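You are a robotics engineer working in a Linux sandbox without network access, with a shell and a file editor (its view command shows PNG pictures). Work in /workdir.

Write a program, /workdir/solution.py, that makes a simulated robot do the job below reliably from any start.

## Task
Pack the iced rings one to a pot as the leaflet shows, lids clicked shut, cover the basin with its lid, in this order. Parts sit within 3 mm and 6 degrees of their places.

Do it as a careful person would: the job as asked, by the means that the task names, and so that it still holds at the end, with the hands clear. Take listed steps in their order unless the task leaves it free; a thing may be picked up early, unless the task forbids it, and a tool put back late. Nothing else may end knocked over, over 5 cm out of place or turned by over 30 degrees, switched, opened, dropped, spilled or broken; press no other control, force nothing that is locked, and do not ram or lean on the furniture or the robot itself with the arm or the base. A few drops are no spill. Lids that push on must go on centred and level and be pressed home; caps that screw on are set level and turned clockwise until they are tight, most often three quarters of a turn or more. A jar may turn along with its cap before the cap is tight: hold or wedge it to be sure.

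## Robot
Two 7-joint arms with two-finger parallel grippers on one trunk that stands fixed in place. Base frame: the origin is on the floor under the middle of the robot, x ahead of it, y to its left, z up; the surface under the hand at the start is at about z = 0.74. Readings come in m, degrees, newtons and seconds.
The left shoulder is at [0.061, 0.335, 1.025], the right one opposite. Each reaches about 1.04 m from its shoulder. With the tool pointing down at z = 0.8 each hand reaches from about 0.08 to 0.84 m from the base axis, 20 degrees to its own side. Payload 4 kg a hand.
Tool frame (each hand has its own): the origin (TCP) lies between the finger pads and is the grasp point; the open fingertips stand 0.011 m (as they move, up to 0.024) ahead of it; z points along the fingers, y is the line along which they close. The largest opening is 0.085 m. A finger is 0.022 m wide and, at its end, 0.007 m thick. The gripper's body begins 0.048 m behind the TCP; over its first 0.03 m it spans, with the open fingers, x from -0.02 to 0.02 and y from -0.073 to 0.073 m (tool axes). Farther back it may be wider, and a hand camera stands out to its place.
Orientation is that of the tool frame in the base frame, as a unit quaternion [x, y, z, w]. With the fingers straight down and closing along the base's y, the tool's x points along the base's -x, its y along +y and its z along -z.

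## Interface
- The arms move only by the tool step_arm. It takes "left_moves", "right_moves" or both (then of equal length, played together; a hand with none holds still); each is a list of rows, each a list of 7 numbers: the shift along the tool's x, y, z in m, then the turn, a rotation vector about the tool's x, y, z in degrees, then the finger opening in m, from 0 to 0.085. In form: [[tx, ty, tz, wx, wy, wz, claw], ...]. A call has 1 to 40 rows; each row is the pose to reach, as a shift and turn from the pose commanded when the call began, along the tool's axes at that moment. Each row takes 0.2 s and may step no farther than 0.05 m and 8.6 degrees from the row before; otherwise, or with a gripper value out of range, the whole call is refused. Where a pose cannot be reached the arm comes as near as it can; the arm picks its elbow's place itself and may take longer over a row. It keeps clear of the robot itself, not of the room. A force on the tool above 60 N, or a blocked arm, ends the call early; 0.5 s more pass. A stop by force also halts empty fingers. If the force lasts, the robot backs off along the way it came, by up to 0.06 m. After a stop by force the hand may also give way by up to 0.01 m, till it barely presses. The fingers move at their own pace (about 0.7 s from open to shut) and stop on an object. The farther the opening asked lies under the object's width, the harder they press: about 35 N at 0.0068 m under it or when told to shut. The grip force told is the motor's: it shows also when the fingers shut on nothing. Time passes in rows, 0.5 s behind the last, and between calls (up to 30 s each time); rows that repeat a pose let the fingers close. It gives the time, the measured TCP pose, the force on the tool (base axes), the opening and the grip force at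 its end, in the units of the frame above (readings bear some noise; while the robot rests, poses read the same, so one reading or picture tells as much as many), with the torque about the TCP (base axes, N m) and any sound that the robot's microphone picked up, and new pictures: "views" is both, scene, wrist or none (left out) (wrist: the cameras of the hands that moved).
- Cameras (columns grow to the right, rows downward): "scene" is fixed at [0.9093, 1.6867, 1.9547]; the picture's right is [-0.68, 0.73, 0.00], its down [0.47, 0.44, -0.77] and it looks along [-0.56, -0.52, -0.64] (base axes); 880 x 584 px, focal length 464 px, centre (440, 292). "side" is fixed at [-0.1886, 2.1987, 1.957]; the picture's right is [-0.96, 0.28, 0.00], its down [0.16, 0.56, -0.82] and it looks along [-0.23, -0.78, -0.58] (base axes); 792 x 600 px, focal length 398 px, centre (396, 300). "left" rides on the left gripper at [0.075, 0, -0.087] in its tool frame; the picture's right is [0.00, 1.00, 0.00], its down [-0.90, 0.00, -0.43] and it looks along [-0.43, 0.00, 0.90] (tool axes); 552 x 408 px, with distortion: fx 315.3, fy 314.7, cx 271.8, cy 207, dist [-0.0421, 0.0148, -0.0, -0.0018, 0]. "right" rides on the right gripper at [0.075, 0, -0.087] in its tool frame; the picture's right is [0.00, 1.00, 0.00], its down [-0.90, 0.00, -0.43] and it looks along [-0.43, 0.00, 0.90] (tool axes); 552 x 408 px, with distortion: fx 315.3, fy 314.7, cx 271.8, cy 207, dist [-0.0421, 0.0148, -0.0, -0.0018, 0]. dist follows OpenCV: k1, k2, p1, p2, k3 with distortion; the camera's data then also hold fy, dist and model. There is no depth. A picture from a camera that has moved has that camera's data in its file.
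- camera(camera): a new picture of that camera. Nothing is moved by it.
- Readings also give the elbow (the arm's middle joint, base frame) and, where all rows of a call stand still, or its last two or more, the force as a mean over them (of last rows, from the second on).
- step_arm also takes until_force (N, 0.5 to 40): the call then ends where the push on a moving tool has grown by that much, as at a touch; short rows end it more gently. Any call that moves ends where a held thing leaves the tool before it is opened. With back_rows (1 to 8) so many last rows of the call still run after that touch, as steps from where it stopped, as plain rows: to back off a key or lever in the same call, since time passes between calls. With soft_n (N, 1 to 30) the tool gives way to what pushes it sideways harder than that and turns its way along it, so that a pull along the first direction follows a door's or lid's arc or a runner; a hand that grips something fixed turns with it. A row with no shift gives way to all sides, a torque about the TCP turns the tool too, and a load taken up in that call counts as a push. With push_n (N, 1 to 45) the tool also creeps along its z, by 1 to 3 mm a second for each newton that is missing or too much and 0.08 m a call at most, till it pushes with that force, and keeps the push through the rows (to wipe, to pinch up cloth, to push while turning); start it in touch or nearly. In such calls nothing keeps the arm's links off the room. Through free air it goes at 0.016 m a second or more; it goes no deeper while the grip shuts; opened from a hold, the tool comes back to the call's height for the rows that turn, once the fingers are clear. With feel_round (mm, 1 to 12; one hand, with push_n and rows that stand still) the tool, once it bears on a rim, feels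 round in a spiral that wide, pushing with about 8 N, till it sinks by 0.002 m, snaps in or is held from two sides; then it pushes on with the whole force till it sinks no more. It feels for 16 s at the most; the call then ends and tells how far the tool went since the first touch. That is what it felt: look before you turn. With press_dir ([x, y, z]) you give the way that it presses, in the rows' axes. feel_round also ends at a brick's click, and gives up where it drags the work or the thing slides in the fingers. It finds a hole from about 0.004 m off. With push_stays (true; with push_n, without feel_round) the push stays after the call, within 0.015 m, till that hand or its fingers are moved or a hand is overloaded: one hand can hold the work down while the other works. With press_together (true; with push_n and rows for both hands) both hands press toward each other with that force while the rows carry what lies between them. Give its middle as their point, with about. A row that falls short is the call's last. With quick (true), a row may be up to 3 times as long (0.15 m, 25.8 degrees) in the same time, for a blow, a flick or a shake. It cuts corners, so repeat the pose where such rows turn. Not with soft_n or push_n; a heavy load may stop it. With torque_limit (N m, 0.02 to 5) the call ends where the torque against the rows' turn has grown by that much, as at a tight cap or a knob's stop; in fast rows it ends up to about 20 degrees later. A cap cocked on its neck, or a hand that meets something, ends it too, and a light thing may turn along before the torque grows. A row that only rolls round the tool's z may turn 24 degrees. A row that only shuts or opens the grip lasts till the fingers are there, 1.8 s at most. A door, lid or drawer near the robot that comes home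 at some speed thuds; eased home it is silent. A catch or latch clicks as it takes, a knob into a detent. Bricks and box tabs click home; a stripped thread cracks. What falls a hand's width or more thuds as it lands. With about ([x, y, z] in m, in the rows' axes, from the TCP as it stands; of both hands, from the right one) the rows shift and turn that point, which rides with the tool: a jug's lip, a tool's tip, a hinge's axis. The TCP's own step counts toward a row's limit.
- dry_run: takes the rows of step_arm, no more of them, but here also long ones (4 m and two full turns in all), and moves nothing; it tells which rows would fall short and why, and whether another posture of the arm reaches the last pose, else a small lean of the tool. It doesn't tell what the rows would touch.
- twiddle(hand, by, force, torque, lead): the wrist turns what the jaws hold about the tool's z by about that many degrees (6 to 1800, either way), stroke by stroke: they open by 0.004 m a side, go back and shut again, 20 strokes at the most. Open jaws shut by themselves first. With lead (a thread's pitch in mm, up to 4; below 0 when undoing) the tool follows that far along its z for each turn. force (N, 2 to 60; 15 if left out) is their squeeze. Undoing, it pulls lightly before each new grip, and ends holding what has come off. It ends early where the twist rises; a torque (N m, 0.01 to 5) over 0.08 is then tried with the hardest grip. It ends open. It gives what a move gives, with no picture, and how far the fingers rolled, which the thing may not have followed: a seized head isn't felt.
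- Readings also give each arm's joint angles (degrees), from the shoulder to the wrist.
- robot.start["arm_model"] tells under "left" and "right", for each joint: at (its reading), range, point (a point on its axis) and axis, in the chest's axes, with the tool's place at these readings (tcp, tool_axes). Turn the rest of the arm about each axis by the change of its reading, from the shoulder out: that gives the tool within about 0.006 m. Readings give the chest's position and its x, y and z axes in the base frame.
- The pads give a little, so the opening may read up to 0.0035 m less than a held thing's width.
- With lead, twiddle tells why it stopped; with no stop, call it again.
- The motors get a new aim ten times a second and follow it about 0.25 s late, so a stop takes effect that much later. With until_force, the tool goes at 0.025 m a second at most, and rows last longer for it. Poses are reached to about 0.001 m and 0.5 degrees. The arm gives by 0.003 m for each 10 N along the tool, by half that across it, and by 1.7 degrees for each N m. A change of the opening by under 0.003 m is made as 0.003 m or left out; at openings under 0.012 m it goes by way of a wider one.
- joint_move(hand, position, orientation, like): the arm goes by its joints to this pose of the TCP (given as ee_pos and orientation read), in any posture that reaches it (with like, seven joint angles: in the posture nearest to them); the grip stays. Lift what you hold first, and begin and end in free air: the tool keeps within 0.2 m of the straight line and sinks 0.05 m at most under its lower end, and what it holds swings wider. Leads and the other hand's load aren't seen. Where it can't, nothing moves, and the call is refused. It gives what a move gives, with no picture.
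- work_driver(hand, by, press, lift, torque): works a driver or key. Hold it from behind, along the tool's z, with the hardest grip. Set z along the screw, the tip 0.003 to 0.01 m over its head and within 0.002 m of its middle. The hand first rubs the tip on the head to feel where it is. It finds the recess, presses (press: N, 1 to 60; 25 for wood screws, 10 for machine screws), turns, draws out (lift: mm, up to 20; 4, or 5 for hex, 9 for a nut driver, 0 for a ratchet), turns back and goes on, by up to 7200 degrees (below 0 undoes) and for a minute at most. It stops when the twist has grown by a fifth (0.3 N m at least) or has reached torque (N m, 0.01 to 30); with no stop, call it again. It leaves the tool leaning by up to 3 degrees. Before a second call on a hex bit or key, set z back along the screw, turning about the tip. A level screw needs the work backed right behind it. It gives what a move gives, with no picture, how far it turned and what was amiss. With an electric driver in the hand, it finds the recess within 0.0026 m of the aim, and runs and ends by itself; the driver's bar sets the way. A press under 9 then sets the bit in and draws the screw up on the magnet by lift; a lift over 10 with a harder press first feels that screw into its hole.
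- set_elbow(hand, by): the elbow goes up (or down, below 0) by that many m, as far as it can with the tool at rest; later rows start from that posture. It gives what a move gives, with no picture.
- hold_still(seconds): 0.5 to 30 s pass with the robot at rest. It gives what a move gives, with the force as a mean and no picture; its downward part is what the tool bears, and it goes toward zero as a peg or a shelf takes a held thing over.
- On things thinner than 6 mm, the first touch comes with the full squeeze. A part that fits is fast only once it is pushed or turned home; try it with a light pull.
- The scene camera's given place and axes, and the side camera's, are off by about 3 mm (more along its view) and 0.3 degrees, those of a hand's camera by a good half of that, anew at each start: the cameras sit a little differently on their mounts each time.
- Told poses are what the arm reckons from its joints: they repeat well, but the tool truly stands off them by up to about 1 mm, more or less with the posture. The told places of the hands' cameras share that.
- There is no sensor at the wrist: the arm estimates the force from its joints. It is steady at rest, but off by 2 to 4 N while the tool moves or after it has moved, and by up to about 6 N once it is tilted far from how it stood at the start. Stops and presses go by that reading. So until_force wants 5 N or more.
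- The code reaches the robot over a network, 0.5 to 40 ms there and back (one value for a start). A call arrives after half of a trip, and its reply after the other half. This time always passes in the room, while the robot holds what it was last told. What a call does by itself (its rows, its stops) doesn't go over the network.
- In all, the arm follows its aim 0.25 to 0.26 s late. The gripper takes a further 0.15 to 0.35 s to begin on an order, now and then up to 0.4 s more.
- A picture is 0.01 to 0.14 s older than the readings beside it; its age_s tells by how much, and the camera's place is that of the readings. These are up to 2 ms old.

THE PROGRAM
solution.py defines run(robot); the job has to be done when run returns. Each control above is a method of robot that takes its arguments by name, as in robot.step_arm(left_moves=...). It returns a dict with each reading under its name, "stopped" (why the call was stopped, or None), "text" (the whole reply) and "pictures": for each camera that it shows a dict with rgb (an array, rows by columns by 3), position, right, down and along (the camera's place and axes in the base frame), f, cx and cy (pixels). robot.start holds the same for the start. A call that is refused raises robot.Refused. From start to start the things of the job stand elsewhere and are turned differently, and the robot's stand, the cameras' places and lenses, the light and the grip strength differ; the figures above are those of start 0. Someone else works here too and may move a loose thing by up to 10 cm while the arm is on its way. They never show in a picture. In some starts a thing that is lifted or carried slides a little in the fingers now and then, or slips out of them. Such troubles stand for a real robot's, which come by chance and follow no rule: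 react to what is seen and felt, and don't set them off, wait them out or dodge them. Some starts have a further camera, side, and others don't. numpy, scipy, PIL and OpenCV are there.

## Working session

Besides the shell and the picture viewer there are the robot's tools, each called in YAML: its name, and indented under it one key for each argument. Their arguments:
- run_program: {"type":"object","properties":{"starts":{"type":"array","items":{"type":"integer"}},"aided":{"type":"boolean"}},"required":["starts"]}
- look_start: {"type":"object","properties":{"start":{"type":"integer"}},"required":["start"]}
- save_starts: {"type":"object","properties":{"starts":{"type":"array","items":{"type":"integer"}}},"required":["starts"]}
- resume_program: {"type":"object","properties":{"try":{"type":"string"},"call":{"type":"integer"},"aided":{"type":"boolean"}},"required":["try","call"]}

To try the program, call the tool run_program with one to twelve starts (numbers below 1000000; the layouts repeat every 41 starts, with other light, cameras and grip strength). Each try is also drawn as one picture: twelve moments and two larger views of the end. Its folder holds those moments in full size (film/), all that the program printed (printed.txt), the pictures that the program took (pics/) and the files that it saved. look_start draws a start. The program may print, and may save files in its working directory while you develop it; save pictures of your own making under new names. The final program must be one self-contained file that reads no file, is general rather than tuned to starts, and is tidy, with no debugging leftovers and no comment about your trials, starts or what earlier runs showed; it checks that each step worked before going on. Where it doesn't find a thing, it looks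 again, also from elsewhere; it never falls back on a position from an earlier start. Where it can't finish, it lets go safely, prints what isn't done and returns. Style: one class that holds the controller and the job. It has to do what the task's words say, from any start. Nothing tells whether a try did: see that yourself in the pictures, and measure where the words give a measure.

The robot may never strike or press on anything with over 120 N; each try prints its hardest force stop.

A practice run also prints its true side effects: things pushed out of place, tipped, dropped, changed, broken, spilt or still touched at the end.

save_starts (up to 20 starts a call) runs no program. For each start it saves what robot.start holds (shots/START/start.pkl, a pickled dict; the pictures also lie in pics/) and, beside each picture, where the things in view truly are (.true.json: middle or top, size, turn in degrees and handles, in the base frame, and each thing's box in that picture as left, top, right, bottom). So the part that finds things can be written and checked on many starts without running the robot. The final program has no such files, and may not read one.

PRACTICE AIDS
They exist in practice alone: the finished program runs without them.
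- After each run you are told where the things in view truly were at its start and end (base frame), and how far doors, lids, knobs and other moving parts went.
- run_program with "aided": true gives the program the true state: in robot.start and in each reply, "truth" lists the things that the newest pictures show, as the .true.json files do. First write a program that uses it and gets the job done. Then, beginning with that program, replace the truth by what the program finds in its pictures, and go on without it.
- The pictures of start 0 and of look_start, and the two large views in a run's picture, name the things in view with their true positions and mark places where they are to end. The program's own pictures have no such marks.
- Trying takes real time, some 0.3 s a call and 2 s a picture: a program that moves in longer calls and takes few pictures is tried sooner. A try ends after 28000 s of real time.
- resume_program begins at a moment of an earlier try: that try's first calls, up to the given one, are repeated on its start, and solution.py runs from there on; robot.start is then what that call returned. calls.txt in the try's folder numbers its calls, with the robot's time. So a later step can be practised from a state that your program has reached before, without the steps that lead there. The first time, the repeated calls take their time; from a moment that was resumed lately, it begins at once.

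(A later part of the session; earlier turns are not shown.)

```bash
cd /workdir && cat src/p5_job.py
```

```text
    # ------------------------------------------------------------------ taking and setting down

    def seize(self, hand, thing, place, grip, tolerance=0.004, shortfall=0.002):
        """From above the thing: goes down round it, grips it and checks the grip."""
        kind = thing.kind
        self.lower(hand, place @ grip)
        if self.short_of(hand, place @ grip) > shortfall:
            raise RuntimeError(f"something is in the way at the {kind.name}")
        self.move(hand, opening=kind.squeeze)
        if self.state[hand + "_finger_force"] < 2 or abs(self.state[hand + "_width"] - kind.width) > tolerance:
            raise RuntimeError(f"the {kind.name} is not properly in the fingers")
        held = inv(self.tool(hand)) @ place
        held[1, 3] = 0
        self.forget([thing])
        self.load = SimpleNamespace(thing=thing, hand=hand, held=held, source=self.tool(hand))

    def take(self, plan, free):
        """From above the thing: looks at it closely and grips it."""
        hand, thing, kind = plan.hand, plan.thing, plan.thing.kind
        turn = inv(thing.place) @ nudged(plan.place, thing.place[:3, 3] - plan.place[:3, 3])
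        hover = nudged(thing.place @ turn @ plan.grip, (kind.solids[-1].top + kind.depth + 0.012) * UP)
        view = self.lower(hand, hover, look=True)
        seen = self.fit(view, kind.model, thing.place, free)
        if self.short_of(hand, hover) > 0.003 or not seen.good or apart(seen.place, thing.place) > 0.006:
            raise RuntimeError(f"the {kind.name} is not where it was")
        self.seize(hand, thing, seen.place @ turn, plan.grip)
        self.taken.append(thing)

    def fetch(self, kind, goal, hand, icing=None):
        """Picks up a pot, a lid or a ring of that icing, in a grip that suits the goal."""
        for _ in range(4):
            things = self.gather(kind, icing, 1)
            if not things:
                raise RuntimeError(f"no {icing or 'loose'} {kind.name} is to be seen")
            plan = self.plan(things, goal, hand)
            self.last_seen = plan.place
            before = [thing.place for thing in self.loose(kind)]
            view = self.travel(plan.hand, plan.place @ plan.grip, opening=kind.gap, look=True)
            found = self.notice(view, kind, plan.place, 0.1)
            if not any(thing is plan.thing for thing in found):
                raise RuntimeError(f"the {kind.name} is not where it was")
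            if all(min(apart(thing.place, old) for old in before) < 0.004 for thing in found):
                break
        self.take(plan, "xy")

    def holding_at(self, goal):
        """The hand's pose that has the load at the goal."""
        load = self.load
        _, place = self.best_turn(load.hand, load.thing, goal, inv(load.held))
        if place is None:
            raise RuntimeError(f"the place of the {load.thing.kind.name} is out of reach")
        return place @ inv(load.held)

    def well_pose(self, well, height):
        """The pose at that height over a well's floor, in the middle of the well or of its pot."""
        pot = self.packed(POT, well)
        place = self.board.place @ pose((*well, height - WELL_DEPTH))
        return nudged(place, [*(pot.place - place)[:2, 3], 0]) if pot else place

    def see_pot(self, view, well):
        pot = self.packed(POT, well)
        seen = self.fit(self.unobstructed(view, pot), POT.model, pot.place, "xy", reach=5)
        if seen.good and apart(seen.place, pot.place) < 0.004:
            pot.place = seen.place

    def line_up(self, well, height, lift, model):
        """Brings the load to hover over a well; returns the hand's pose that has it at that height in the well."""
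        load, hand = self.load, self.load.hand
        for _ in range(4):
            tool = self.holding_at(self.well_pose(well, height))
            view = self.travel(hand, nudged(tool, pose(yaw=yaw_of(tool))[:3, 0] * -0.07), look=True)
            if not self.still_there(view, self.board):
                self.find_again(self.board, hand)
                continue
            if self.packed(POT, well):
                self.see_pot(view, well)
            goal = self.well_pose(well, height)
            hover = nudged(tool, goal[:3, 3] - (tool @ load.held)[:3, 3] + lift * UP)
            self.travel(hand, hover)
            view = self.lower(hand, hover, look=True)
            seen = self.fit(view, model, view.tool @ load.held, "xy", reach=14)
            if seen.good:
                load.held = inv(view.tool) @ seen.place
            if self.short_of(hand, hover) < 0.003 and self.still_there(view, self.board):
                return nudged(tool, goal[:3, 3] - (tool @ load.held)[:3, 3])
        raise RuntimeError(f"the {load.thing.kind.name} cannot be lined up with its place")

    def release(self):
        """Opens the fingers, takes them up and returns the view from there."""
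        load, self.load = self.load, None
        self.move(load.hand, self.tool(load.hand), opening=load.thing.kind.gap)
        return self.rise(load.hand, 0.045, look=True)

    def put_back(self):
        if self.load:
            hand, source = self.load.hand, self.load.source
            self.travel(hand, source)
            self.lower(hand, source)
            self.release()

    def retrieve(self, kind, stray, spot):
        """Grips a thing however it leans, rights it and sets it down at the spot."""
        hand, axis = self.home(kind)[1], stray[:3, 2]
        place = pose(stray[:3, 3] + kind.waist * (UP - axis))
        bearing = self.bearing(hand, place[:3, 3])
        leaning = SimpleNamespace(**vars(kind))
        leaning.depth = min(kind.waist + 0.011, kind.height - 0.0025)
        leaning.turns = [yaw for yaw in ROUND if abs(axis @ pose(yaw=yaw)[:3, 1]) < 0.18 + 0.03 * self.setbacks]
        halfway = 28 + lean_of(axis, max(leaning.turns, key=lambda yaw: np.cos(np.radians(yaw - bearing)))) / 2
        leaning.pitches = sorted(range(0, 61, 10), key=lambda pitch: abs(pitch - halfway))
        plan = self.plan([SimpleNamespace(kind=leaning, place=place)], None, hand)
        self.travel(plan.hand, plan.place @ plan.grip, opening=kind.gap)
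        self.seize(plan.hand, self.add(kind, spot), plan.place, plan.grip, tolerance=0.008, shortfall=0.006)
        self.rise(plan.hand, 0.03)
        pitch = lean_of(plan.grip[:3, 2], 0) - lean_of(axis, yaw_of(plan.place))
        self.load.held = inv(self.grip(leaning, np.clip(pitch, 5, 50), 0))
        self.load.source = self.holding_at(spot)
        self.put_back()

    def round_up(self, kind, icing):
        """After a setback: counts the things still to be packed, and brings one that has strayed back to its kind."""
        home, hand = self.home(kind)
        count = ICING.count(icing) if icing else len(WELLS)
        count -= sum(thing.kind is kind and thing.icing == icing and thing.well is not None for thing in self.things)
        self.gather(kind, icing, count)
        self.forget([thing for thing in self.loose(kind)
                     if (np.abs((inv(home.place) @ thing.place)[:2, 3]) > home.kind.solids[0].half - 0.015).any()
                     or (self.setbacks > 1 and apart(thing.place, self.last_seen) < 0.02)])
        spots = [thing.place for thing in self.taken if thing.kind is kind]
        if spots and sum(thing.icing == icing for thing in self.loose(kind)) < count:
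            stray = self.trace(kind, hand, home.place @ pose((kind.kept, 0, 0)))
            if stray is not None:
                self.last_seen = stray
                self.retrieve(kind, stray, max(reversed(spots), key=lambda spot: min(
                    [0.08] + [apart(spot, thing.place) for thing in self.loose(kind)])))
                self.forget(self.loose(kind))
        self.park()

    def recover(self):
        """Frees the hand and takes it up; only the sign, which cannot stand by itself, stays in the fingers."""
        at_limit = "out of reach" in self.state["text"]
        self.forget(self.loose(POT) + self.loose(LID) + self.loose(RING))
        if self.busy and not self.load:
            self.move(self.busy, self.tool(self.busy), opening=min(OPEN, self.state[self.busy + "_width"] + 0.01))
        if self.load and self.load.thing.kind is not SIGN:
            self.put_back()
        if self.busy:
            self.travel(self.busy, nudged(self.aim[self.busy], 0.03 * UP))
        if self.busy and at_limit:
            self.unfold(self.busy, POSTURE[self.busy])

    # ------------------------------------------------------------------ the job

    def get_ready(self):
        self.things = []
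        self.board = self.tray = self.basin = self.cover = None
        self.board = self.add(BOARD, self.find(BOARD, "right", (0.64, -0.12), radius=0.35))

    def survey(self):
        self.things = [self.board]
        board = self.board.place
        self.basin = self.add(BASIN, self.find(BASIN, "left", apply(board, (-0.1, 0.33, 0))))
        self.cover = self.add(COVER, self.find(COVER, "left", apply(board, (-0.16, 0.05, 0))))
        self.tray = self.add(TRAY, self.find(TRAY, "right", apply(board, (-0.1, -0.26, 0))))
        self.add(SIGN, self.sign_home())
        self.rightmost = min(self.rightmost, self.tray.place[1, 3] - 0.2)

    def inspect(self, well):
        """After a setback: a view from above the well, to tell how far its step has got."""
        hand, middle = "right", self.well_pose(well, POT.height)[:3, 3]
        view = self.overlook(hand, middle, 0.2, self.bearing(hand, middle), 33)
        if not self.still_there(view, self.board):
            self.find_again(self.board, hand)
            raise RuntimeError("the board is not where it was")
        return view

    def seated(self, view, kind, well):
        """The pose of the pot, ring or lid in its place at the well, if the view shows it there."""
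        model, height, play = {"pot": (EMPTY_POT, POT.height, 0.003), "lid": (LID_ON_POT, LID_TOP, 0.002),
                               "ring": (RING_IN_POT, POT_FLOOR + RING.height, 0.006)}[kind.name]
        if kind is not POT:
            self.see_pot(view, well)
        goal = self.well_pose(well, height)
        seen = self.fit(view, model, goal, "xy")
        if seen.good and seen.shown > 0.5 and apart(seen.place, goal) < play:
            return seen.place if kind is not RING or self.has_hole(view, seen.place) else None
        return goal if kind is LID and self.clicks else None

    def bring(self, kind, well, carry, icing=None):
        """Has a thing carried to the well unless it is there already; returns its pose as seen there."""
        place = self.seated(self.inspect(well), kind, well) if self.setbacks else None
        if place is None:
            if self.setbacks:
                self.round_up(kind, icing)
            carry()
            self.last_seen = self.well_pose(well, 0)
            place = self.seated(self.release(), kind, well)
        if place is None:
            raise RuntimeError(f"the {kind.name} does not sit in its place")
        return place

    def set_pot(self, well):
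        def carry():
            self.fetch(POT, self.well_pose(well, POT.height), "right")
            for _ in range(3):
                tool = self.line_up(well, POT.height, WELL_DEPTH + 0.008, EMPTY_POT)
                self.lower(self.busy, nudged(tool, -0.001 * UP), stride=0.003)
                if self.short_of(self.busy, tool) < 0.006:
                    return
            raise RuntimeError("the pot does not go into its well")

        self.add(POT, self.bring(POT, well, carry), well=well)

    def drag(self, hand, ring, goal):
        """Draws a ring along to the goal, with the shut fingertips in its hole; returns the view afterwards."""
        start = self.aim[hand]
        tool = self.touching(start, ring[:3, 3] + 0.006 * UP)
        self.move(hand, nudged(tool, 0.015 * UP), opening=0, stride=0.02, settle=5)
        self.lower(hand, tool, force=6, stride=0.002)
        self.move(hand, nudged(self.aim[hand], [*(goal - ring)[:2, 3], 0]), stride=0.001)
        self.rise(hand, 0.015)
        return self.move(hand, start, opening=RING.gap, stride=0.02, settle=5, look=True)

    def set_ring(self, well, icing):
        def carry():
            over_rim = POT.height + RING.depth + 0.002
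            self.fetch(RING, self.well_pose(well, over_rim), "left", icing)
            tool = self.line_up(well, over_rim, 0.008, RING_IN_POT)
            self.lower(self.busy, tool, stride=0.003)

        place = self.bring(RING, well, carry, icing)
        for _ in range(4):
            if apart(place, self.well_pose(well, 0)) < 0.0016:
                break
            place = self.seated(self.drag(self.busy, place, self.well_pose(well, 0)), RING, well)
            if place is None:
                raise RuntimeError("the ring has left its place")
        if apart(place, self.well_pose(well, 0)) > 0.003:
            raise RuntimeError("the ring stays off the middle")
        self.add(RING, place, well=well, icing=icing)

    def press(self, hand, lid, force):
        """Presses a lid's middle with the shut fingertips; returns the view afterwards.

        The arm yields outwards under the load, so it aims a little inwards to push straight down.
        """
        start = self.aim[hand]
        tool = self.touching(start, lid[:3, 3])
        down = apply(pose(yaw=self.bearing(hand, lid[:3, 3]), pitch=-14), -UP)
        self.move(hand, nudged(tool, 0.02 * UP), opening=0, stride=0.02, settle=5)
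        self.lower(hand, nudged(tool, 0.002 * UP))
        self.move(hand, settle=14, push_n=force, press_dir=(down @ (tool @ FLIP)[:3, :3]).tolist())
        self.move(hand, nudged(self.aim[hand], -0.05 * down), stride=0.02)
        return self.move(hand, start, opening=LID.gap, stride=0.02, settle=5, look=True)

    def turn_over(self, place, well):
        """Takes a lid off its pot and passes it to the left hand, which grips it from the other side and lays it on."""
        plan = self.plan([self.add(LID, place)], None, "right")
        self.travel("right", plan.place @ plan.grip, opening=LID.gap)
        self.seize("right", plan.thing, plan.place, plan.grip)
        load, grip = self.load, self.grip(LID, 36, -90)
        self.travel("right", PARKED["right"])
        self.move("right", PASSING @ inv(load.held))
        turned = self.tool("right") @ load.held @ pose(-LID.height * UP) @ FLIP
        before = turned @ pose(0.07 * UP) @ grip
        self.move("left", before, opening=LID.gap)
        self.move("left", turned @ grip, stride=0.006)
        self.move("left", opening=LID.squeeze)
        load.hand, load.held = "left", inv(grip)
        self.move("right", opening=LID.gap)
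        self.move("left", before, REST["left"])
        load.source = self.line_up(well, LID_TOP, 0.012, LID_ON_POT)
        self.put_back()

    def set_lid(self, well):
        def carry():
            self.fetch(LID, self.well_pose(well, LID_TOP), "right")
            tool = self.line_up(well, LID_TOP, 0.012, LID_ON_POT)
            self.lower(self.busy, nudged(tool, -0.0015 * UP), stride=0.003)

        self.clicks = self.clicks if self.setbacks else 0
        place = self.bring(LID, well, carry)
        for force in (16, 24, 32):
            view = self.press(self.busy, place, force)
            place = self.seated(view, LID, well)
            if place is None:
                raise RuntimeError("the lid has left its place")
            if self.clicks:
                self.add(LID, place, well=well)
                return
        if self.fit(view, LID_ON_POT, place, "xy").support < 0.8:  # Upside down, a lid shows no grey rim.
            rim = self.fit(view, LID_ON_POT, nudged(place, 0.01 * UP), "xy").place
            self.turn_over(nudged(rim, -0.005 * UP), well)
        raise RuntimeError("the lid does not click shut")

    def sign_home(self):
        return self.standing(SIGN, self.tray.place @ pose((SIGN.kept, 0, 0)))

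    def sign_goal(self):
        return self.board.place @ pose((*SLOT, SIGN.height - WELL_DEPTH))

    def slotted(self, view):
        """The sign's pose if it stands in its slot, whose play lets it lean a little."""
        for lean in (0, -4.5, 4.5):
            goal = self.sign_goal() @ pose((0, 0, -0.055), pitch=lean) @ pose((0, 0, 0.055))
            seen = self.fit(view, SIGN_FACE, goal, "xy", reach=5)
            if seen.good and seen.shown > 0.6 and apart(seen.place, goal) < 0.0025:
                return goal
        return None

    def trace_sign(self):
        fallen = self.trace(FALLEN_SIGN, "right", self.sign_home())
        if fallen is None:
            raise RuntimeError("the sign is not to be seen")
        self.last_seen = fallen
        return fallen @ pose((SIGN.height / 2, 0, 0), pitch=-90) @ pose(yaw=180 * (fallen[1, 1] < 0))

    def plan_sign(self, sign, pitches, downs):
        """The best grip on a sign's side edges, so far down from its top, or None if no hand reaches it."""
        kind = SimpleNamespace(**{**vars(SIGN), "pitches": [pitch for pitch in pitches if 0 < pitch < 66], "depth": 0})
        things = []
        for down in downs:
            place = pose(apply(sign, (0, 0, -down)), yaw_of(sign))
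            room = place[2, 3] - self.standing(FALLEN_SIGN, place)[2, 3]
            things.append(SimpleNamespace(kind=kind, place=nudged(place, -np.clip(room, 0.001, 0.007) * UP)))
        try:
            return self.plan(things, None, "right")
        except RuntimeError:
            return None

    def regrip_sign(self, sign):
        """Grips the sign however it lies. Unless that grip suits the slot, lays it on the tray, top towards the robot.

        From there the hand, rolled half round, takes it in the grip that does.
        """
        spot = pose(apply(self.tray.place, (0.06, 0.03, TRAY.floor)))
        lean = lean_of(sign[:3, 2], yaw_of(sign))
        rolled = lean > 80 and apart(sign, spot) < 0.07
        plan = self.plan_sign(sign, lean + np.array(SIGN.pitches) * (-1 if rolled else 1), (0.02, 0.012))
        suits = plan and self.clearance([plan.place @ plan.grip], SIGN.gap, None)[0] > 0
        if not suits:
            plan = self.plan_sign(sign, (25, 35, 15, 45, 5), (0.02, 0.012, 0.03, 0.04, 0.05))
        if plan is None:
            raise RuntimeError("no hand reaches the sign")
        hand, roll = plan.hand, pose(yaw=180 if rolled and suits else 0)
        self.travel(hand, plan.place @ plan.grip @ roll, opening=SIGN.gap)
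        self.seize(hand, SimpleNamespace(kind=SIGN), plan.place, plan.grip @ roll, shortfall=0.008)
        self.load.held = self.load.held @ inv(plan.place) @ sign @ roll
        self.rise(hand, 0.025)
        if not suits:
            angle = lean_of(plan.grip[:3, 2], 0) - lean
            tool = pose(spot[:3, 3] + 0.017 * UP, self.bearing(hand, spot[:3, 3]), np.clip(90 - abs(angle), 5, 35))
            self.load.source = tool @ pose(yaw=180 if angle > 0 else 0)
            self.park()
            self.put_back()
            self.last_seen = spot
            self.park()

    def take_sign(self):
        """Takes the sign from its stand, if it is there."""
        if self.setbacks:
            self.find_again(self.tray, "right")
        stand = self.sign_home()
        view = self.overlook("right", stand[:3, 3], 0.2 + 0.03 * self.setbacks, yaw_of(stand), 45)
        place = self.spot(view, SIGN, stand, 0.03 + 0.03 * self.setbacks)
        self.forget(self.loose(SIGN))
        self.last_seen = stand
        if place is not None:
            seen = self.fit(view, SIGN_FACE, place, "xyvw")
            plan = self.plan([self.add(SIGN, seen.place if seen.good else place)], self.sign_goal(), "right")
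            self.travel(plan.hand, plan.place @ plan.grip, opening=SIGN.gap)
            self.take(plan, "xyw")
            self.rise(plan.hand, 0.025)

    def see_sign(self, view):
        """Notes how the sign sits in the fingers."""
        slides = sorted(itertools.product((-0.004, 0, 0.004), [0], np.arange(-0.018, 0.007, 0.003)), key=norm)
        fits = [self.fit(self.unmasked(view), SIGN_FACE, nudged(view.tool @ self.load.held, slide), "xyzvw", reach=5)
                for slide in slides]
        seen = max(fits, key=lambda seen: round(seen.overall, 1))
        if seen.good:
            self.load.held = inv(view.tool) @ seen.place

    def aim_sign(self):
        """Holds the sign just beyond its slot, where both show; returns the hand's pose that has it in the slot."""
        load = self.load
        beyond = self.sign_goal() @ pose((0.005, 0, WELL_DEPTH + 0.004))
        view = self.lower(load.hand, beyond @ inv(load.held), look=True)
        self.see_sign(view)
        slot = self.fit(self.unobstructed(view), SLOT_ALONE, self.board.place, reach=5)
        if slot.good and slot.shown > 0.5:
            self.shift(self.board, slot.place)
        return self.sign_goal() @ inv(load.held)

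    def insert_sign(self):
        hand = self.load.hand
        view = self.travel(hand, nudged(self.holding_at(self.sign_goal()), (-0.06, 0, 0)), look=True)
        self.see_sign(view)
        if not self.still_there(view, self.board):
            self.find_again(self.board, hand)
        self.travel(hand, self.holding_at(self.sign_goal()))
        for offset in (0, 0, -0.0006, 0.0006, -0.0012, 0.0012):
            tool = nudged(self.aim_sign(), (offset, 0, 0))
            self.lower(hand, nudged(tool, -0.002 * UP), stride=0.002, force=6)
            if self.short_of(hand, tool) < 0.004:
                self.move(hand, nudged(self.tool(hand), 0.0012 * UP))
                return
            self.rise(hand, 0.008)
        raise RuntimeError("the sign does not go into its slot")

    def set_sign(self):
        if not any(thing.kind is SIGN for thing in self.taken):
            self.take_sign()
        sign = None if self.load else self.slotted(self.inspect(SLOT))
        for attempt in range(6):
            if sign is not None and (apart(sign, self.sign_goal()) < 0.001 or attempt > 1):
                self.add(SIGN, sign, well=SLOT)
                return
            if not self.load:
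                self.regrip_sign(self.trace_sign() if sign is None else sign)
            if self.load:
                self.insert_sign()
                self.last_seen = self.sign_goal()
                sign = self.slotted(self.release())
                sign = self.slotted(self.inspect(SLOT)) if sign is None else sign
        raise RuntimeError("the sign does not stand in its slot")

    def peer_past(self, view, thing):
        """A view from where, at about the same height, most of a thing's edge shows past the load."""
        view, points = self.unobstructed(view), apply(thing.place, thing.kind.model.points)
        shifts = itertools.product(np.arange(-0.18, 0.01, 0.02), np.arange(-0.16, 0.17, 0.02), [0.02])
        tools = [self.within_reach(view.hand, nudged(view.tool, shift)) for shift in shifts]
        shown = [self.sample(view.free, self.project(view, points - (tool - view.tool)[:3, 3])[None]).sum()
                 for tool in tools]
        return self.travel(view.hand, tools[np.argmax(shown)], stride=0.02, look=True)

    def covered(self):
        """Whether the basin lid's knob shows in the middle of the basin."""
        view = self.overlook("left", self.basin.place[:3, 3], 0.38, pitch=24)
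        seat = self.fit(view, BASIN.model, self.basin.place, reach=5)
        knob = self.fit(view, KNOB, nudged(self.basin.place, COVER_SEAT * UP), "xy")
        return (seat.good and knob.good and apart(knob.place, seat.place) < 0.003
                and self.colour(view, nudged(knob.place, 0.037 * UP)) == "blue")

    def retrieve_cover(self):
        """Unless the basin lid lies flat on the table, finds its knob and lays it back where it was."""
        home = self.cover.place
        if self.spot(self.overlook("left", home[:3, 3], 0.45), COVER, home, 0.15) is not None:
            return
        knob = self.trace(STRAY_KNOB, "left", home)
        if knob is None:
            raise RuntimeError("the basin lid is not to be seen")
        self.last_seen = knob
        view = self.overlook("left", knob[:3, 3], 0.4)
        fits = [self.fit(view, UNDER_KNOB, knob @ pose(yaw=yaw), "w", reach=24) for yaw in range(0, 180, 6)]
        place = max(fits, key=lambda seen: seen.overall).place @ pose((0, 0, -0.041))
        plan = self.plan([SimpleNamespace(kind=COVER, place=place)], home, "left")
        self.travel(plan.hand, nudged(plan.place @ plan.grip, 0.06 * UP), opening=COVER.gap + 0.01)
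        self.seize(plan.hand, self.cover, plan.place, plan.grip, shortfall=0.007)
        self.load.source = self.holding_at(home)
        self.rise(plan.hand, 0.07)
        self.put_back()
        self.park()

    def lower_cover(self):
        """Lowers the basin lid into its seat, after a look at how it hangs from where it hides the basin."""
        load, hand, seat = self.load, self.load.hand, nudged(self.basin.place, COVER_SEAT * UP)
        for _ in range(3):
            view = self.travel(hand, nudged(self.holding_at(seat), 0.11 * UP), stride=0.02, look=True)
            seen = self.fit(view, COVER.model, view.tool @ load.held, "xyzuvw", reach=14)
            if seen.overall > 0.7 * seen.shown:
                load.held = inv(view.tool) @ seen.place
            tool = self.holding_at(seat)
            self.lower(hand, nudged(tool, 0.008 * UP))
            self.lower(hand, nudged(tool, -0.004 * UP), stride=0.002)
            if abs(self.short_of(hand, tool)) < 0.002:
                return
        raise RuntimeError("the basin lid does not sink into its seat")

    def set_cover(self):
        if self.setbacks:
            self.retrieve_cover()
        self.find_again(self.basin, "left")
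        self.find_again(self.cover, "left")
        plan = self.plan([self.cover], self.basin.place, "left")
        hand = plan.hand
        view = self.travel(hand, nudged(plan.place @ plan.grip, 0.12 * UP), opening=COVER.gap, look=True)
        if not self.still_there(view, self.cover):
            raise RuntimeError("the basin lid is not where it was")
        self.take(plan, "xyw")
        view = self.travel(hand, self.holding_at(self.basin.place), stride=0.02, look=True)
        if not self.still_there(self.peer_past(view, self.basin), self.basin):
            raise RuntimeError("the basin is not where it was")
        self.lower_cover()
        self.last_seen = self.basin.place
        self.release()
        if not self.covered():
            raise RuntimeError("the basin lid does not sit in its seat")

    def persist(self, name, step):
        """Carries a step out, and after a setback tries it again."""
        for self.setbacks in range(9):
            try:
                if self.setbacks:
                    self.recover()
                if not self.load:
                    self.park()
                step()
                return True
            except (RuntimeError, self.robot.Refused) as setback:
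                print(f"{name}: {setback}")
        return False

    def work(self):
        steps = [("find the board", self.get_ready)]
        steps += [(f"check the {hand} camera", partial(self.calibrate, hand)) for hand in ("right", "left")]
        steps += [("find the tray and the basin", self.survey)]
        steps += [(f"set pot {n}", partial(self.set_pot, well)) for n, well in enumerate(WELLS, 1)]
        steps += [(f"fill pot {n + 1}", partial(self.set_ring, WELLS[n], ICING[n])) for n in (3, 4, 5, 0, 1, 2)]
        steps += [(f"shut pot {n}", partial(self.set_lid, well)) for n, well in enumerate(WELLS, 1)]
        steps += [("set the sign up", self.set_sign), ("cover the basin", self.set_cover)]
        while steps and self.persist(*steps[0]):
            steps.pop(0)
        self.persist("clear the hands", lambda: (self.put_back(), self.park()))
        print("Not done: " + ", ".join(name for name, _ in steps) + "." if steps else "The job is done.")


def run(robot):
    Packer(robot).work()
```

```bash
cd /workdir && cat src/p1_head.py src/p2_control.py
```

```text
"""Packs the iced rings into lidded pots on the filling board, sets the sign up and covers the basin.

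Everything is located with the two hand cameras, by fitting the things' edges to the pictures.
Poses are 4 x 4 matrices in the base frame; lengths are in metres and angles in degrees.
A hand's pose has its origin at the TCP, x towards the camera and z from the fingers to the wrist.
"""
import itertools
from functools import partial
from types import SimpleNamespace

import cv2
import numpy as np
from numpy.linalg import inv, norm
from scipy.optimize import least_squares
from scipy.spatial.transform import Rotation

UP = np.array([0.0, 0.0, 1.0])


def pose(position=(0, 0, 0), yaw=0.0, pitch=0.0):
    matrix = np.eye(4)
    matrix[:3, :3] = Rotation.from_euler("ZY", [yaw, -pitch], degrees=True).as_matrix()
    matrix[:3, 3] = position
    return matrix


def nudged(matrix, shift, turn=(0, 0, 0)):
    """The pose shifted, and turned about its own origin by a rotation vector, both in outer axes."""
    result = matrix.copy()
    result[:3, 3] += shift
    result[:3, :3] = Rotation.from_rotvec(turn).as_matrix() @ matrix[:3, :3]
    return result


def change(start, goal):
    """The shift and the turn that nudge one pose to another."""
    return goal[:3, 3] - start[:3, 3], Rotation.from_matrix(goal[:3, :3] @ start[:3, :3].T).as_rotvec()


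def tilted(turns):
    """The rotations that spin by the last entry about z and then tilt by the first two."""
    return Rotation.from_rotvec(turns * [1, 1, 0]) * Rotation.from_rotvec(turns * [0, 0, 1])


def apply(matrix, points):
    return np.asarray(points, float) @ matrix[:3, :3].T + matrix[:3, 3]


def yaw_of(matrix):
    return np.degrees(np.arctan2(-matrix[0, 1], matrix[1, 1]))


def lean_of(axis, yaw):
    """How far an axis leans back from upright, for one who looks along that yaw."""
    forward, _, upward = axis @ pose(yaw=yaw)[:3, :3]
    return np.degrees(np.arctan2(-forward, upward))


def apart(a, b):
    """The level distance between two poses."""
    return norm(a[:2, 3] - b[:2, 3])


def loop(half_x, half_y, radius, z, colour, at=(0, 0), foot=(0, 0), spacing=0.003):
    """Edge points round a level rounded rectangle, in which the colour mix is higher than outside.

    foot (outwards, upwards) leads to the lower edge of the wall, which is the outline where the wall shows.
    Each row holds five vectors: point, foot point, outward normal, tangent and colour mix.
    """
    rows = []
    for quarter in range(4):
        a, b = (half_x, half_y) if quarter % 2 == 0 else (half_y, half_x)
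        count = int(2 * (b - radius) / spacing)
        part = [(a, (b - radius) * (2 * (i + 0.5) / count - 1), 1, 0) for i in range(count)]
        count = int(np.pi / 2 * radius / spacing)
        for angle in (np.arange(count) + 0.5) / max(count, 1) * np.pi / 2:
            c, s = np.cos(angle), np.sin(angle)
            part.append((a - radius + radius * c, b - radius + radius * s, c, s))
        turn = pose(yaw=90 * quarter)[:3, :3]
        for x, y, c, s in part:
            point, normal = turn @ [x, y, z] + [*at, 0], turn @ [c, s, 0]
            rows.append([point, point + foot[0] * normal + foot[1] * UP, normal, np.cross(UP, normal), colour])
    return np.array(rows)


def circle(radius, z, colour, at=(0, 0), foot=(0, 0), spacing=0.003):
    return loop(radius, radius, radius, z, colour, at, foot, spacing)


def sides(rows):
    """A loop's far, left, near and right side."""
    quarter = np.rint(np.arctan2(rows[:, 2, 1], rows[:, 2, 0]) / (np.pi / 2)) % 4
    return [rows[quarter == index] for index in range(4)]


def upright(rows):
    """Level edges stood up to face the robot, so that their x points up."""
    return np.concatenate([apply(pose(pitch=90), rows[:, :4]), rows[:, 4:]], axis=1)


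def shape(*parts, contrast, needs, slack=1.0, rough=0.0, hints=()):
    """Edges to fit, with the least step in colour that counts and the share of each part that has to be found.

    slack (pixels) and rough (metres) tell how far a found edge may lie from the model's.
    Hints are edges that help the fit where they are found, but need not be.
    """
    rows = np.vstack([*parts, *hints])
    labels = np.repeat(np.arange(len(parts) + len(hints)), [len(part) for part in (*parts, *hints)])
    return SimpleNamespace(**dict(zip(("points", "feet", "normals", "tangents", "colours"), rows.swapaxes(0, 1))),
                           parts=[labels == index for index in range(len(parts))],
                           contrast=contrast, needs=needs, slack=slack, rough=rough)


def hoop(radius, z, count, tube=0.0, at=(0, 0), half=None):
    """A loop that shows as an edge however its thing lies; with a tube, the edge lies that far to its side."""
    half = half or (radius, radius)
    rows = loop(*half, radius, z, UP, at, spacing=(4 * sum(half) - 1.72 * radius) / count)
    return SimpleNamespace(points=rows[:, 0], tangents=rows[:, 3], tube=tube)


def spokes(radius, z, count):
    """A ring of points at which edges run towards the middle."""
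    rows = circle(radius, z, UP, spacing=6.28 * radius / count)
    return SimpleNamespace(points=rows[:, 0], tangents=rows[:, 2], tube=0.0)


def block(half_x, half_y, radius, top, wall=None, at=(0, 0)):
    """An upright prism on a rounded rectangle, or the wall of that thickness round it."""
    return SimpleNamespace(half=np.array([half_x, half_y]), radius=radius, top=top, wall=wall, at=at)


def outside(solid, points):
    """How far points lie outside a block, sideways; below 0 within it."""
    corner = np.abs(points[..., :2] - solid.at) - solid.half + solid.radius
    distance = norm(np.maximum(corner, 0), axis=-1) + np.minimum(corner.max(-1), 0) - solid.radius
    return distance if solid.wall is None else np.maximum(-distance, distance - solid.wall)


def fingertip(opening):
    """How far the fingertips stand ahead of the TCP."""
    return 0.011 + 0.055 * (np.sqrt(1 - ((opening / 2 - 0.007) / 0.055) ** 2) - 0.766)


def gripper(opening):
    """The corners of the gripper's convex parts: pad, link and knuckle on either side."""
    half, tip = opening / 2, fingertip(opening)
    parts = [(0.011, [(half + y, z - tip) for y in (0, 0.007) for z in (0, 0.038)]),
             (0.0135, [(half + y, z - tip) for y, z in ((0, 0.04), (0.013, 0.035), (0.032, 0.047), (0.032, 0.056))]),
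             (0.02, [(half + 0.002, 0.04 - tip), (half + 0.014, 0.044 - tip), (0.012, 0.06), (0.07, 0.055)])]
    return [np.array([(x, side * y, z) for x in (-width, width) for y, z in outline])
            for width, outline in parts for side in (-1, 1)]


# The robot and the table.
FLIP = np.diag([1.0, -1.0, -1.0, 1.0])
SHOULDER = {"left": np.array([0.061, 0.335, 1.025]), "right": np.array([0.061, -0.335, 1.025])}
OTHER = {"left": "right", "right": "left"}
REST = {"left": pose((0.46, 0.40, 1.09), 0, 10), "right": pose((0.46, -0.22, 1.09), 0, 10)}
PARKED = {"left": REST["left"], "right": pose((0.58, 0.0, 1.05), 25, 10)}
PASSING = pose((0.58, 0.12, 1.02), 90, 90) @ pose(yaw=-135)
ELBOW_UP, ELBOW_IN = [0, 15, 0, 100, 0, 55, 0], [80, 31, 101, 93, -34, 83, 21]
POSTURE = {"left": ELBOW_UP, "right": ELBOW_IN}
WRIST = np.array([0, 0, 0.3095])
REACH = (0.29, 0.725)
CAMERA, SIGHT = np.array([0.075, 0, 0.087]), np.array([-0.43, 0, -0.903])
OPEN = 0.085
TABLE = 0.74
HEADROOM = 0.818

# The leaflet: the wells in the board's frame, with the ring that each is to get, and the sign's slot.
WELLS = [(x, y) for x in (0.03, -0.05) for y in (0.08, 0, -0.08)]
ICING = ["pink", "green", "white", "white", "pink", "green"]
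WELL_DEPTH = 0.010
POT_FLOOR, LID_TOP, COVER_SEAT = 0.0035, 0.036, -0.001
SLOT = (0.078, 0)

# Colour mixes (red, green, blue) that set a thing off from what lies round it.
WOOD, DARK, AMBER, CREAM = (1, -0.3, -0.4), (-0.6, -0.4, 0), (0.45, 0, -1), (0.7, 0.5, -0.2)

BOARD_EDGES = sides(loop(0.092, 0.125, 0, 0, WOOD, spacing=0.005))
SLOT_EDGES = loop(0.0019, 0.0355, 0, 0, DARK, at=SLOT)
WELL_EDGES = [circle(0.0255, 0, DARK, at=well, spacing=0.004) for well in WELLS]
SIGN_EDGES = sides(loop(0.0015, 0.035, 0, 0, CREAM, spacing=0.001))
POT_EDGES = np.vstack([circle(0.0261, 0, AMBER, foot=(-0.0035, -0.025)), circle(0.0249, 0, (-0.3, -0.7, 0))])
ROUND = range(0, 360, 10)

# The kinds of things. height: of the origin over what the thing stands on; floor: height of what it offers
# to stand on, from its origin; yaws: how it may lie; turns: those that leave it the same; flats: the ways
# that the fingers fit it; depth: of the fingertips under the origin; gap, width, squeeze: finger openings.
BOARD = SimpleNamespace(
    name="board", height=0.017, floor=0, yaws=range(-30, 31, 3), solids=[block(0.092, 0.125, 0, 0)])
TRAY = SimpleNamespace(
    name="tray", height=0.010, floor=-0.006, yaws=range(-30, 31, 3),
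    model=shape(*sides(loop(0.1917, 0.1403, 0.0115, 0, (1, -1, 0), spacing=0.006)), contrast=2, needs=0.5, slack=1.5),
    solids=[block(0.182, 0.131, 0.004, 0.002, wall=0.008), block(0.011, 0.045, 0, 0.008, at=(0.164, 0))])
BASIN = SimpleNamespace(
    name="basin", height=0.0564, floor=-0.0534, yaws=range(0, 180, 3),
    model=shape(*sides(loop(0.1382, 0.0867, 0.0213, 0, (0, -0.5, -0.5), spacing=0.005)),
                contrast=2, needs=0.5, slack=1.5),
    solids=[block(0.126, 0.078, 0.02, 0.002, wall=0.03), block(0.119, 0.073, 0.02, -0.010, wall=0.01),
            block(0.113, 0.068, 0.02, -0.024, wall=0.01), block(0.106, 0.064, 0.015, -0.038, wall=0.01)])
COVER = SimpleNamespace(
    name="basin lid", height=0.0044, yaws=range(0, 180, 3), turns=(0, 180), flats=(45, 75, 105, 135),
    model=shape(*sides(loop(0.1345, 0.0835, 0.0206, 0, (-1, 0, 1), spacing=0.005)),
                contrast=4, needs=0.5, slack=2),
    solids=[block(0.1345, 0.0835, 0.02, 0.008), block(0.11, 0.06, 0.02, 0.024), block(0.013, 0.013, 0.013, 0.043)],
    pitches=(24, 16, 32, 8), depth=-0.030, gap=0.045, width=0.0256, squeeze=0.018)
SIGN = SimpleNamespace(
    name="sign", kept=0.164, height=0.060, yaws=range(-30, 31, 3), turns=(0,), flats=(0,),
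    model=shape(*SIGN_EDGES, contrast=3, needs=0.6), solids=[block(0.003, 0.035, 0, 0)],
    pitches=(52, 47, 57, 62), depth=0.030, gap=OPEN, width=0.070, squeeze=0.067)
POT = SimpleNamespace(
    name="pot", kept=-0.1, height=0.025, yaws=(0,), turns=ROUND, flats=(0,),
    model=shape(POT_EDGES, contrast=2.5, needs=0.5, slack=1.5),
    hoops=[hoop(0.0255, 0, 28), hoop(0.0226, -0.0238, 12)], steepest=100, likeness=(0.25, 0.42), spins=False,
    solids=[block(0.0263, 0.0263, 0.0263, 0)],
    pitches=(30, 36, 24, 42, 18, 48, 12), depth=0.008, waist=0.001, gap=0.066, width=0.0515, squeeze=0.048)
LID = SimpleNamespace(
    name="lid", kept=0.05, height=0.016, yaws=(0,), turns=ROUND, flats=(0,),
    model=shape(circle(0.0258, 0, (0.33, 0.33, 0.33), foot=(0.001, -0.012)), contrast=1, needs=0.6, slack=2),
    hoops=[hoop(0.0258, 0, 20), hoop(0.0295, -0.006, 12), hoop(0.0295, -0.016, 12)], steepest=45, likeness=(0.25, 0.32), spins=False,
    solids=[block(0.0295, 0.0295, 0.0295, 0)],
    pitches=(36, 30, 42, 24, 48), depth=0.012, waist=0.010, gap=0.070, width=0.0592, squeeze=0.054)
RING = SimpleNamespace(
    name="ring", kept=0, height=0.008, yaws=(0,), turns=ROUND, flats=(0,),
    model=shape(circle(0.018, 0, (1, 0.3, -0.7), spacing=0.002), contrast=4, needs=0.65, slack=1, rough=0.001),
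    hoops=[hoop(0.011, 0.002, 24, tube=0.007), hoop(0.011, 0.002, 12, tube=-0.0062)], steepest=90, likeness=(0.4, 0.66), spins=False,
    solids=[block(0.0185, 0.0185, 0.0185, 0.007)],
    pitches=(24, 30, 18, 36, 12, 42), depth=0.004, waist=0, gap=0.047, width=0.0365, squeeze=0.0335)

# How things look over the board.
EMPTY_POT = shape(np.vstack([POT_EDGES, circle(0.0225, -0.0225, (-0.65, 1, 0))]), contrast=1.5, needs=0.45, slack=1.5)
RING_IN_POT = shape(circle(0.0182, 0, (-0.7, -0.2, 1), spacing=0.002), contrast=3, needs=0.6, slack=1.5, rough=0.0012)
LID_ON_POT = shape(circle(0.0295, -0.006, (-0.6, 0, 1), foot=(0, -0.01)), contrast=2, needs=0.5, slack=2)
SLOT_ALONE = shape(SLOT_EDGES, contrast=3, needs=0.5, slack=1.5)
SIGN_TOP = sides(loop(0.0015, 0.035, 0, 0, (0, 0.3, 0.7), spacing=0.001))
SIGN_FACE = shape(SIGN_TOP[2], *[upright(circle(0.0083, 0.0015, colour, at=(-0.0322, y), spacing=0.001))
                                 for y, colour in ((0.0195, (0.6, -1, 0.4)), (0, (-1, 1, 0)))],
                  hints=SIGN_TOP[1::2], contrast=1, needs=0.5, slack=1.5)
KNOB = shape(circle(0.0118, 0.041, (0.3, 0.5, 0.2), spacing=0.0015), contrast=2, needs=0.7, slack=1, rough=0.001)
UNDER_KNOB = shape(loop(0.1345, 0.0835, 0.0206, -0.041, (-1, 0, 1), spacing=0.008), contrast=4, needs=0.5, slack=4)
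STRAY_KNOB = SimpleNamespace(
    name="knob", height=0.053, steepest=40, likeness=(0.18, 0.3), spins=False,
    hoops=[hoop(0.0118, 0, 20.1), spokes(0.03, -0.017, 16), spokes(0.05, -0.019, 16)])
FALLEN_SIGN = SimpleNamespace(
    name="sign", height=0.0015, steepest=100, likeness=(0.36, 0.6), spins=True,
    hoops=[hoop(0, 0.0015, 26, tube=0.0002, half=(0.03, 0.035))]
    + [hoop(0.0085, 0.0015, 8.1, tube=-0.0002, at=(-0.0022, y)) for y in (0, 0.0195)])


class Packer:
    """The controller and the job."""

    def __init__(self, robot):
        self.robot = robot
        self.state = robot.start
        self.aim = {hand: self.tool(hand) for hand in SHOULDER}
        self.opening = dict.fromkeys(SHOULDER, OPEN)
        self.mount = dict.fromkeys(SHOULDER, np.eye(4))
        self.busy = None
        self.load = None
        self.last_seen = np.eye(4)
        self.taken = []
        self.clicks = 0
        self.things = []
        self.board = self.tray = self.basin = self.cover = None
        self.rightmost = -0.37
        self.setbacks = 0
        self.chance = np.random.default_rng(0)

    # ------------------------------------------------------------------ moving

    def tool(self, hand):
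        turn = Rotation.from_quat(self.state[hand + "_orientation"]).as_rotvec()
        return nudged(np.eye(4), self.state[hand + "_ee_pos"], turn) @ FLIP

    @staticmethod
    def within_reach(hand, tool):
        """The pose, shifted level as far as the wrist needs it."""
        arm = apply(tool, WRIST) - SHOULDER[hand]
        length = np.sqrt(max(np.clip(norm(arm), *REACH) ** 2 - arm[2] ** 2, 0))
        return nudged(tool, [*(arm[:2] * (length / norm(arm[:2]) - 1)), 0])

    def move(self, hand, *way, opening=None, look=False, stride=0.04, settle=3, **options):
        """Leads the hand through the poses, easing in and out of each; returns the view at the end if asked."""
        self.opening[hand] = self.opening[hand] if opening is None else opening
        poses = [self.aim[hand]]
        for start, goal in zip([self.aim[hand], *way], way):
            shift, turn = change(start, goal)
            count = int(np.ceil(np.pi / 2 * max(norm(shift) / stride, np.degrees(norm(turn)) / 8) - 0.01))
            for share in (1 - np.cos(np.pi * np.arange(1, count + 1) / max(count, 1))) / 2:
                row = self.within_reach(hand, nudged(start, share * shift, share * turn))
                step = change(poses[-1], row)[0]
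                parts = int(norm(step) / 0.048) + 1
                poses += [nudged(row, -step * left / parts) for left in reversed(range(parts))]
        poses = poses[1:] + poses[-1:] * settle
        while poses:
            rows, poses = poses[:40], poses[40:]
            self.play(hand, rows, views="wrist" if look and not poses else "none", **options)
            if self.state["stopped"]:
                break
        if look:
            picture = self.state["pictures"].get(hand) or self.robot.camera(camera=hand)["pictures"][hand]
            return self.make_view(hand, picture)
        return None

    def play(self, hand, poses, **options):
        """Sends one call of rows, keeps track of the commanded pose and checks that all went as asked."""
        axes = (self.aim[hand] @ FLIP)[:3, :3]
        steps = [change(self.aim[hand], goal) for goal in poses]
        rows = [[*map(float, shift @ axes), *map(float, np.degrees(turn @ axes)), float(self.opening[hand])]
                for shift, turn in steps]
        self.state = self.robot.step_arm(**{hand + "_moves": rows}, **options)
        shift, turn = change(poses[-1], self.tool(hand))
        trust = 1 if self.state["stopped"] or norm(shift) > 0.002 else 0.4
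        self.aim[hand] = nudged(poses[-1], trust * shift, trust * turn)
        self.clicks += "snap" in self.state["text"]
        if self.load and self.state[self.load.hand + "_finger_force"] < 1.5:
            self.last_seen, self.load = self.tool(self.load.hand) @ self.load.held, None
            raise RuntimeError("the load has left the fingers")
        if "out of reach" in self.state["text"]:
            raise RuntimeError(f"the {hand} hand fell short")
        if self.state["stopped"] and "push_n" not in options and "as much as was asked" not in self.state["stopped"]:
            raise RuntimeError(f"the {hand} hand was stopped")

    def lower(self, hand, goal, look=False, force=7, stride=0.006):
        """Moves level to the goal and then down to it, but stops at a touch."""
        above = nudged(goal, (self.aim[hand][2, 3] - goal[2, 3]) * UP)
        return self.move(hand, above, goal, look=look, stride=stride, until_force=force)

    def short_of(self, hand, goal):
        return self.tool(hand)[2, 3] - goal[2, 3]

    def rise(self, hand, by, **options):
        return self.move(hand, nudged(self.aim[hand], by * UP), stride=0.02, **options)

    def travel(self, hand, goal, **options):
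        """Takes the hand up and over everything, to the goal or, if that is low, to the place above it."""
        if self.busy != hand or (hand == "right" and self.swings_out(goal)):
            self.engage(hand)
        hang = 0.03
        if self.load:
            tool = self.aim[hand]
            hang = tool[2, 3] - (tool @ self.load.held)[2, 3] + self.load.thing.kind.height
        way = [nudged(end, max(0, HEADROOM + hang - end[2, 3]) * UP) for end in (self.aim[hand], goal)]
        if abs(yaw_of(inv(way[0]) @ way[1])) > 150:  # Half a roll goes the way for which the last joint has room.
            way.insert(1, way[0] @ pose(yaw=-90 * np.sign(self.state[hand + "_joint angles"][6])))
        return self.move(hand, *way, settle=4, **options)

    def swings_out(self, goal):
        """Whether the right elbow might come near the wall on the way to the goal."""
        now, then = (self.bearing("right", end[:3, 3]) for end in (self.aim["right"], goal))
        return then < 25 and (now > max(20, then + 15) or self.state["right_elbow"][1] < SHOULDER["right"][1])

    def park(self):
        if self.busy:
            self.travel(self.busy, PARKED[self.busy])
            self.busy = None

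    def engage(self, hand):
        """Readies both arms for one's work. The right one works with its elbow inwards, away from the wall."""
        self.park()
        self.unfold(OTHER[hand], ELBOW_UP)
        self.unfold(hand, POSTURE[hand])
        self.busy = hand

    def unfold(self, hand, posture):
        """Brings the arm, from free air, to its rest pose, if it can in a posture like that one."""
        goal = REST[hand] @ FLIP
        try:
            self.state = self.robot.joint_move(hand=hand, position=goal[:3, 3].tolist(), like=posture,
                                               orientation=Rotation.from_matrix(goal[:3, :3]).as_quat().tolist())
            self.aim[hand] = self.tool(hand)
        except self.robot.Refused:
            self.move(hand, REST[hand])

    @staticmethod
    def bearing(hand, point):
        return np.degrees(np.arctan2(*(point - SHOULDER[hand])[1::-1]))

    def overlook(self, hand, point, distance, yaw=0.0, pitch=25.5):
        """A view of the point, with the point clear above the fingers in the picture."""
        turn = pose(yaw=yaw, pitch=pitch)
        camera = CAMERA + distance * SIGHT + [0.1 * distance, 0, 0]
        goal = nudged(turn, point - apply(turn, camera))
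        beyond = max(0, self.rightmost - goal[1, 3], self.rightmost - apply(goal, WRIST)[1])
        opening = None if self.load and self.load.hand == hand else OPEN
        return self.travel(hand, nudged(goal, (0, beyond, 0)), opening=opening, look=True)

    # ------------------------------------------------------------------ planning grips

    @staticmethod
    def grip(kind, pitch, flat):
        """The hand's pose in the frame of the thing that it holds."""
        tip, turn = fingertip(kind.width), pose(yaw=flat, pitch=pitch)
        middle = apply(turn, [-0.011 * min(1, pitch / 40), 0, -tip])
        lowest = apply(turn, [-0.011, 0, -tip])
        return nudged(turn, [-middle[0], -middle[1], -lowest[2] - kind.depth])

    @staticmethod
    def touching(tool, point):
        """The pose shifted so that the lowest edge of the shut fingertips is at the point."""
        return nudged(tool, point - apply(tool, [-0.011, 0, -fingertip(0)]))

    def clearance(self, tools, opening, ignore):
        """For each pose, the least distance between the gripper and the known things."""
        points = [a + share * (b - a) for part in gripper(opening) for a, b in itertools.combinations(part, 2)
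                  if a[0] == b[0] or a[1] == b[1] for share in (0, 0.33, 0.67, 1)]
        points += [(0.04 * np.cos(a), 0.04 * np.sin(a), z) for a in np.radians(ROUND[::2]) for z in (0.075, 0.1)]
        points = np.unique(np.round(points, 5), axis=0)
        points = np.array([apply(tool, points) for tool in tools])
        least = np.full(len(tools), 0.02)
        for thing in self.things:
            if thing is ignore or apart(thing.place, tools[0]) > 0.14 + norm(thing.kind.solids[0].half):
                continue
            local = apply(inv(thing.place), points)
            for solid in thing.kind.solids:
                aside, above = outside(solid, local), local[..., 2] - solid.top
                gap = np.hypot(np.maximum(aside, 0), np.maximum(above, 0)) + np.minimum(np.maximum(aside, above), 0)
                least = np.minimum(least, gap.min(1))
        return least

    def best_turn(self, hand, thing, place, grip):
        """The cost and the pose of the easiest way to hold a thing at that place."""
        options, spare = [], 0.002 if self.load else 0.012
        for turn in thing.kind.turns:
            turned = place @ pose(yaw=turn)
            tool = turned @ grip
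            wrist = apply(tool, WRIST)
            twist = (yaw_of(tool) - self.bearing(hand, place[:3, 3]) + 180) % 360 - 180
            if (REACH[0] + spare < norm(wrist - SHOULDER[hand]) < REACH[1] - spare and abs(twist) < 85
                    and wrist[1] > self.rightmost):
                options.append((twist, turned, tool))
        if not options:
            return np.inf, None
        twists, places, tools = zip(*options)
        tightness = np.maximum(0.007 - self.clearance(tools, thing.kind.gap, thing), 0)
        costs = (np.array(twists) / 40) ** 2 + (tightness / 0.002) ** 2
        costs += 0.5 * self.setbacks * self.chance.random(len(costs))
        return costs.min(), places[costs.argmin()]

    def plan(self, things, goal, usual_hand):
        """Chooses the thing, the hand and the grip with which one of the things gets to the goal most easily."""
        kind, best, least = things[0].kind, None, np.inf
        for hand, (rank, pitch), flat in itertools.product(
                sorted(SHOULDER, key=lambda hand: hand != usual_hand), enumerate(kind.pitches), kind.flats):
            grip, cost = self.grip(kind, pitch, flat), 0.3 * rank + 8 * (hand != usual_hand)
            if cost < least and goal is not None:
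                cost += self.best_turn(hand, things[0], goal, grip)[0]
            for thing in things:
                if cost < least:
                    more, place = self.best_turn(hand, thing, thing.place, grip)
                    if cost + more < least:
                        best, least = SimpleNamespace(thing=thing, hand=hand, grip=grip, place=place), cost + more
        if best is None:
            raise RuntimeError(f"no hand reaches both the {kind.name} and its place")
        return best
```

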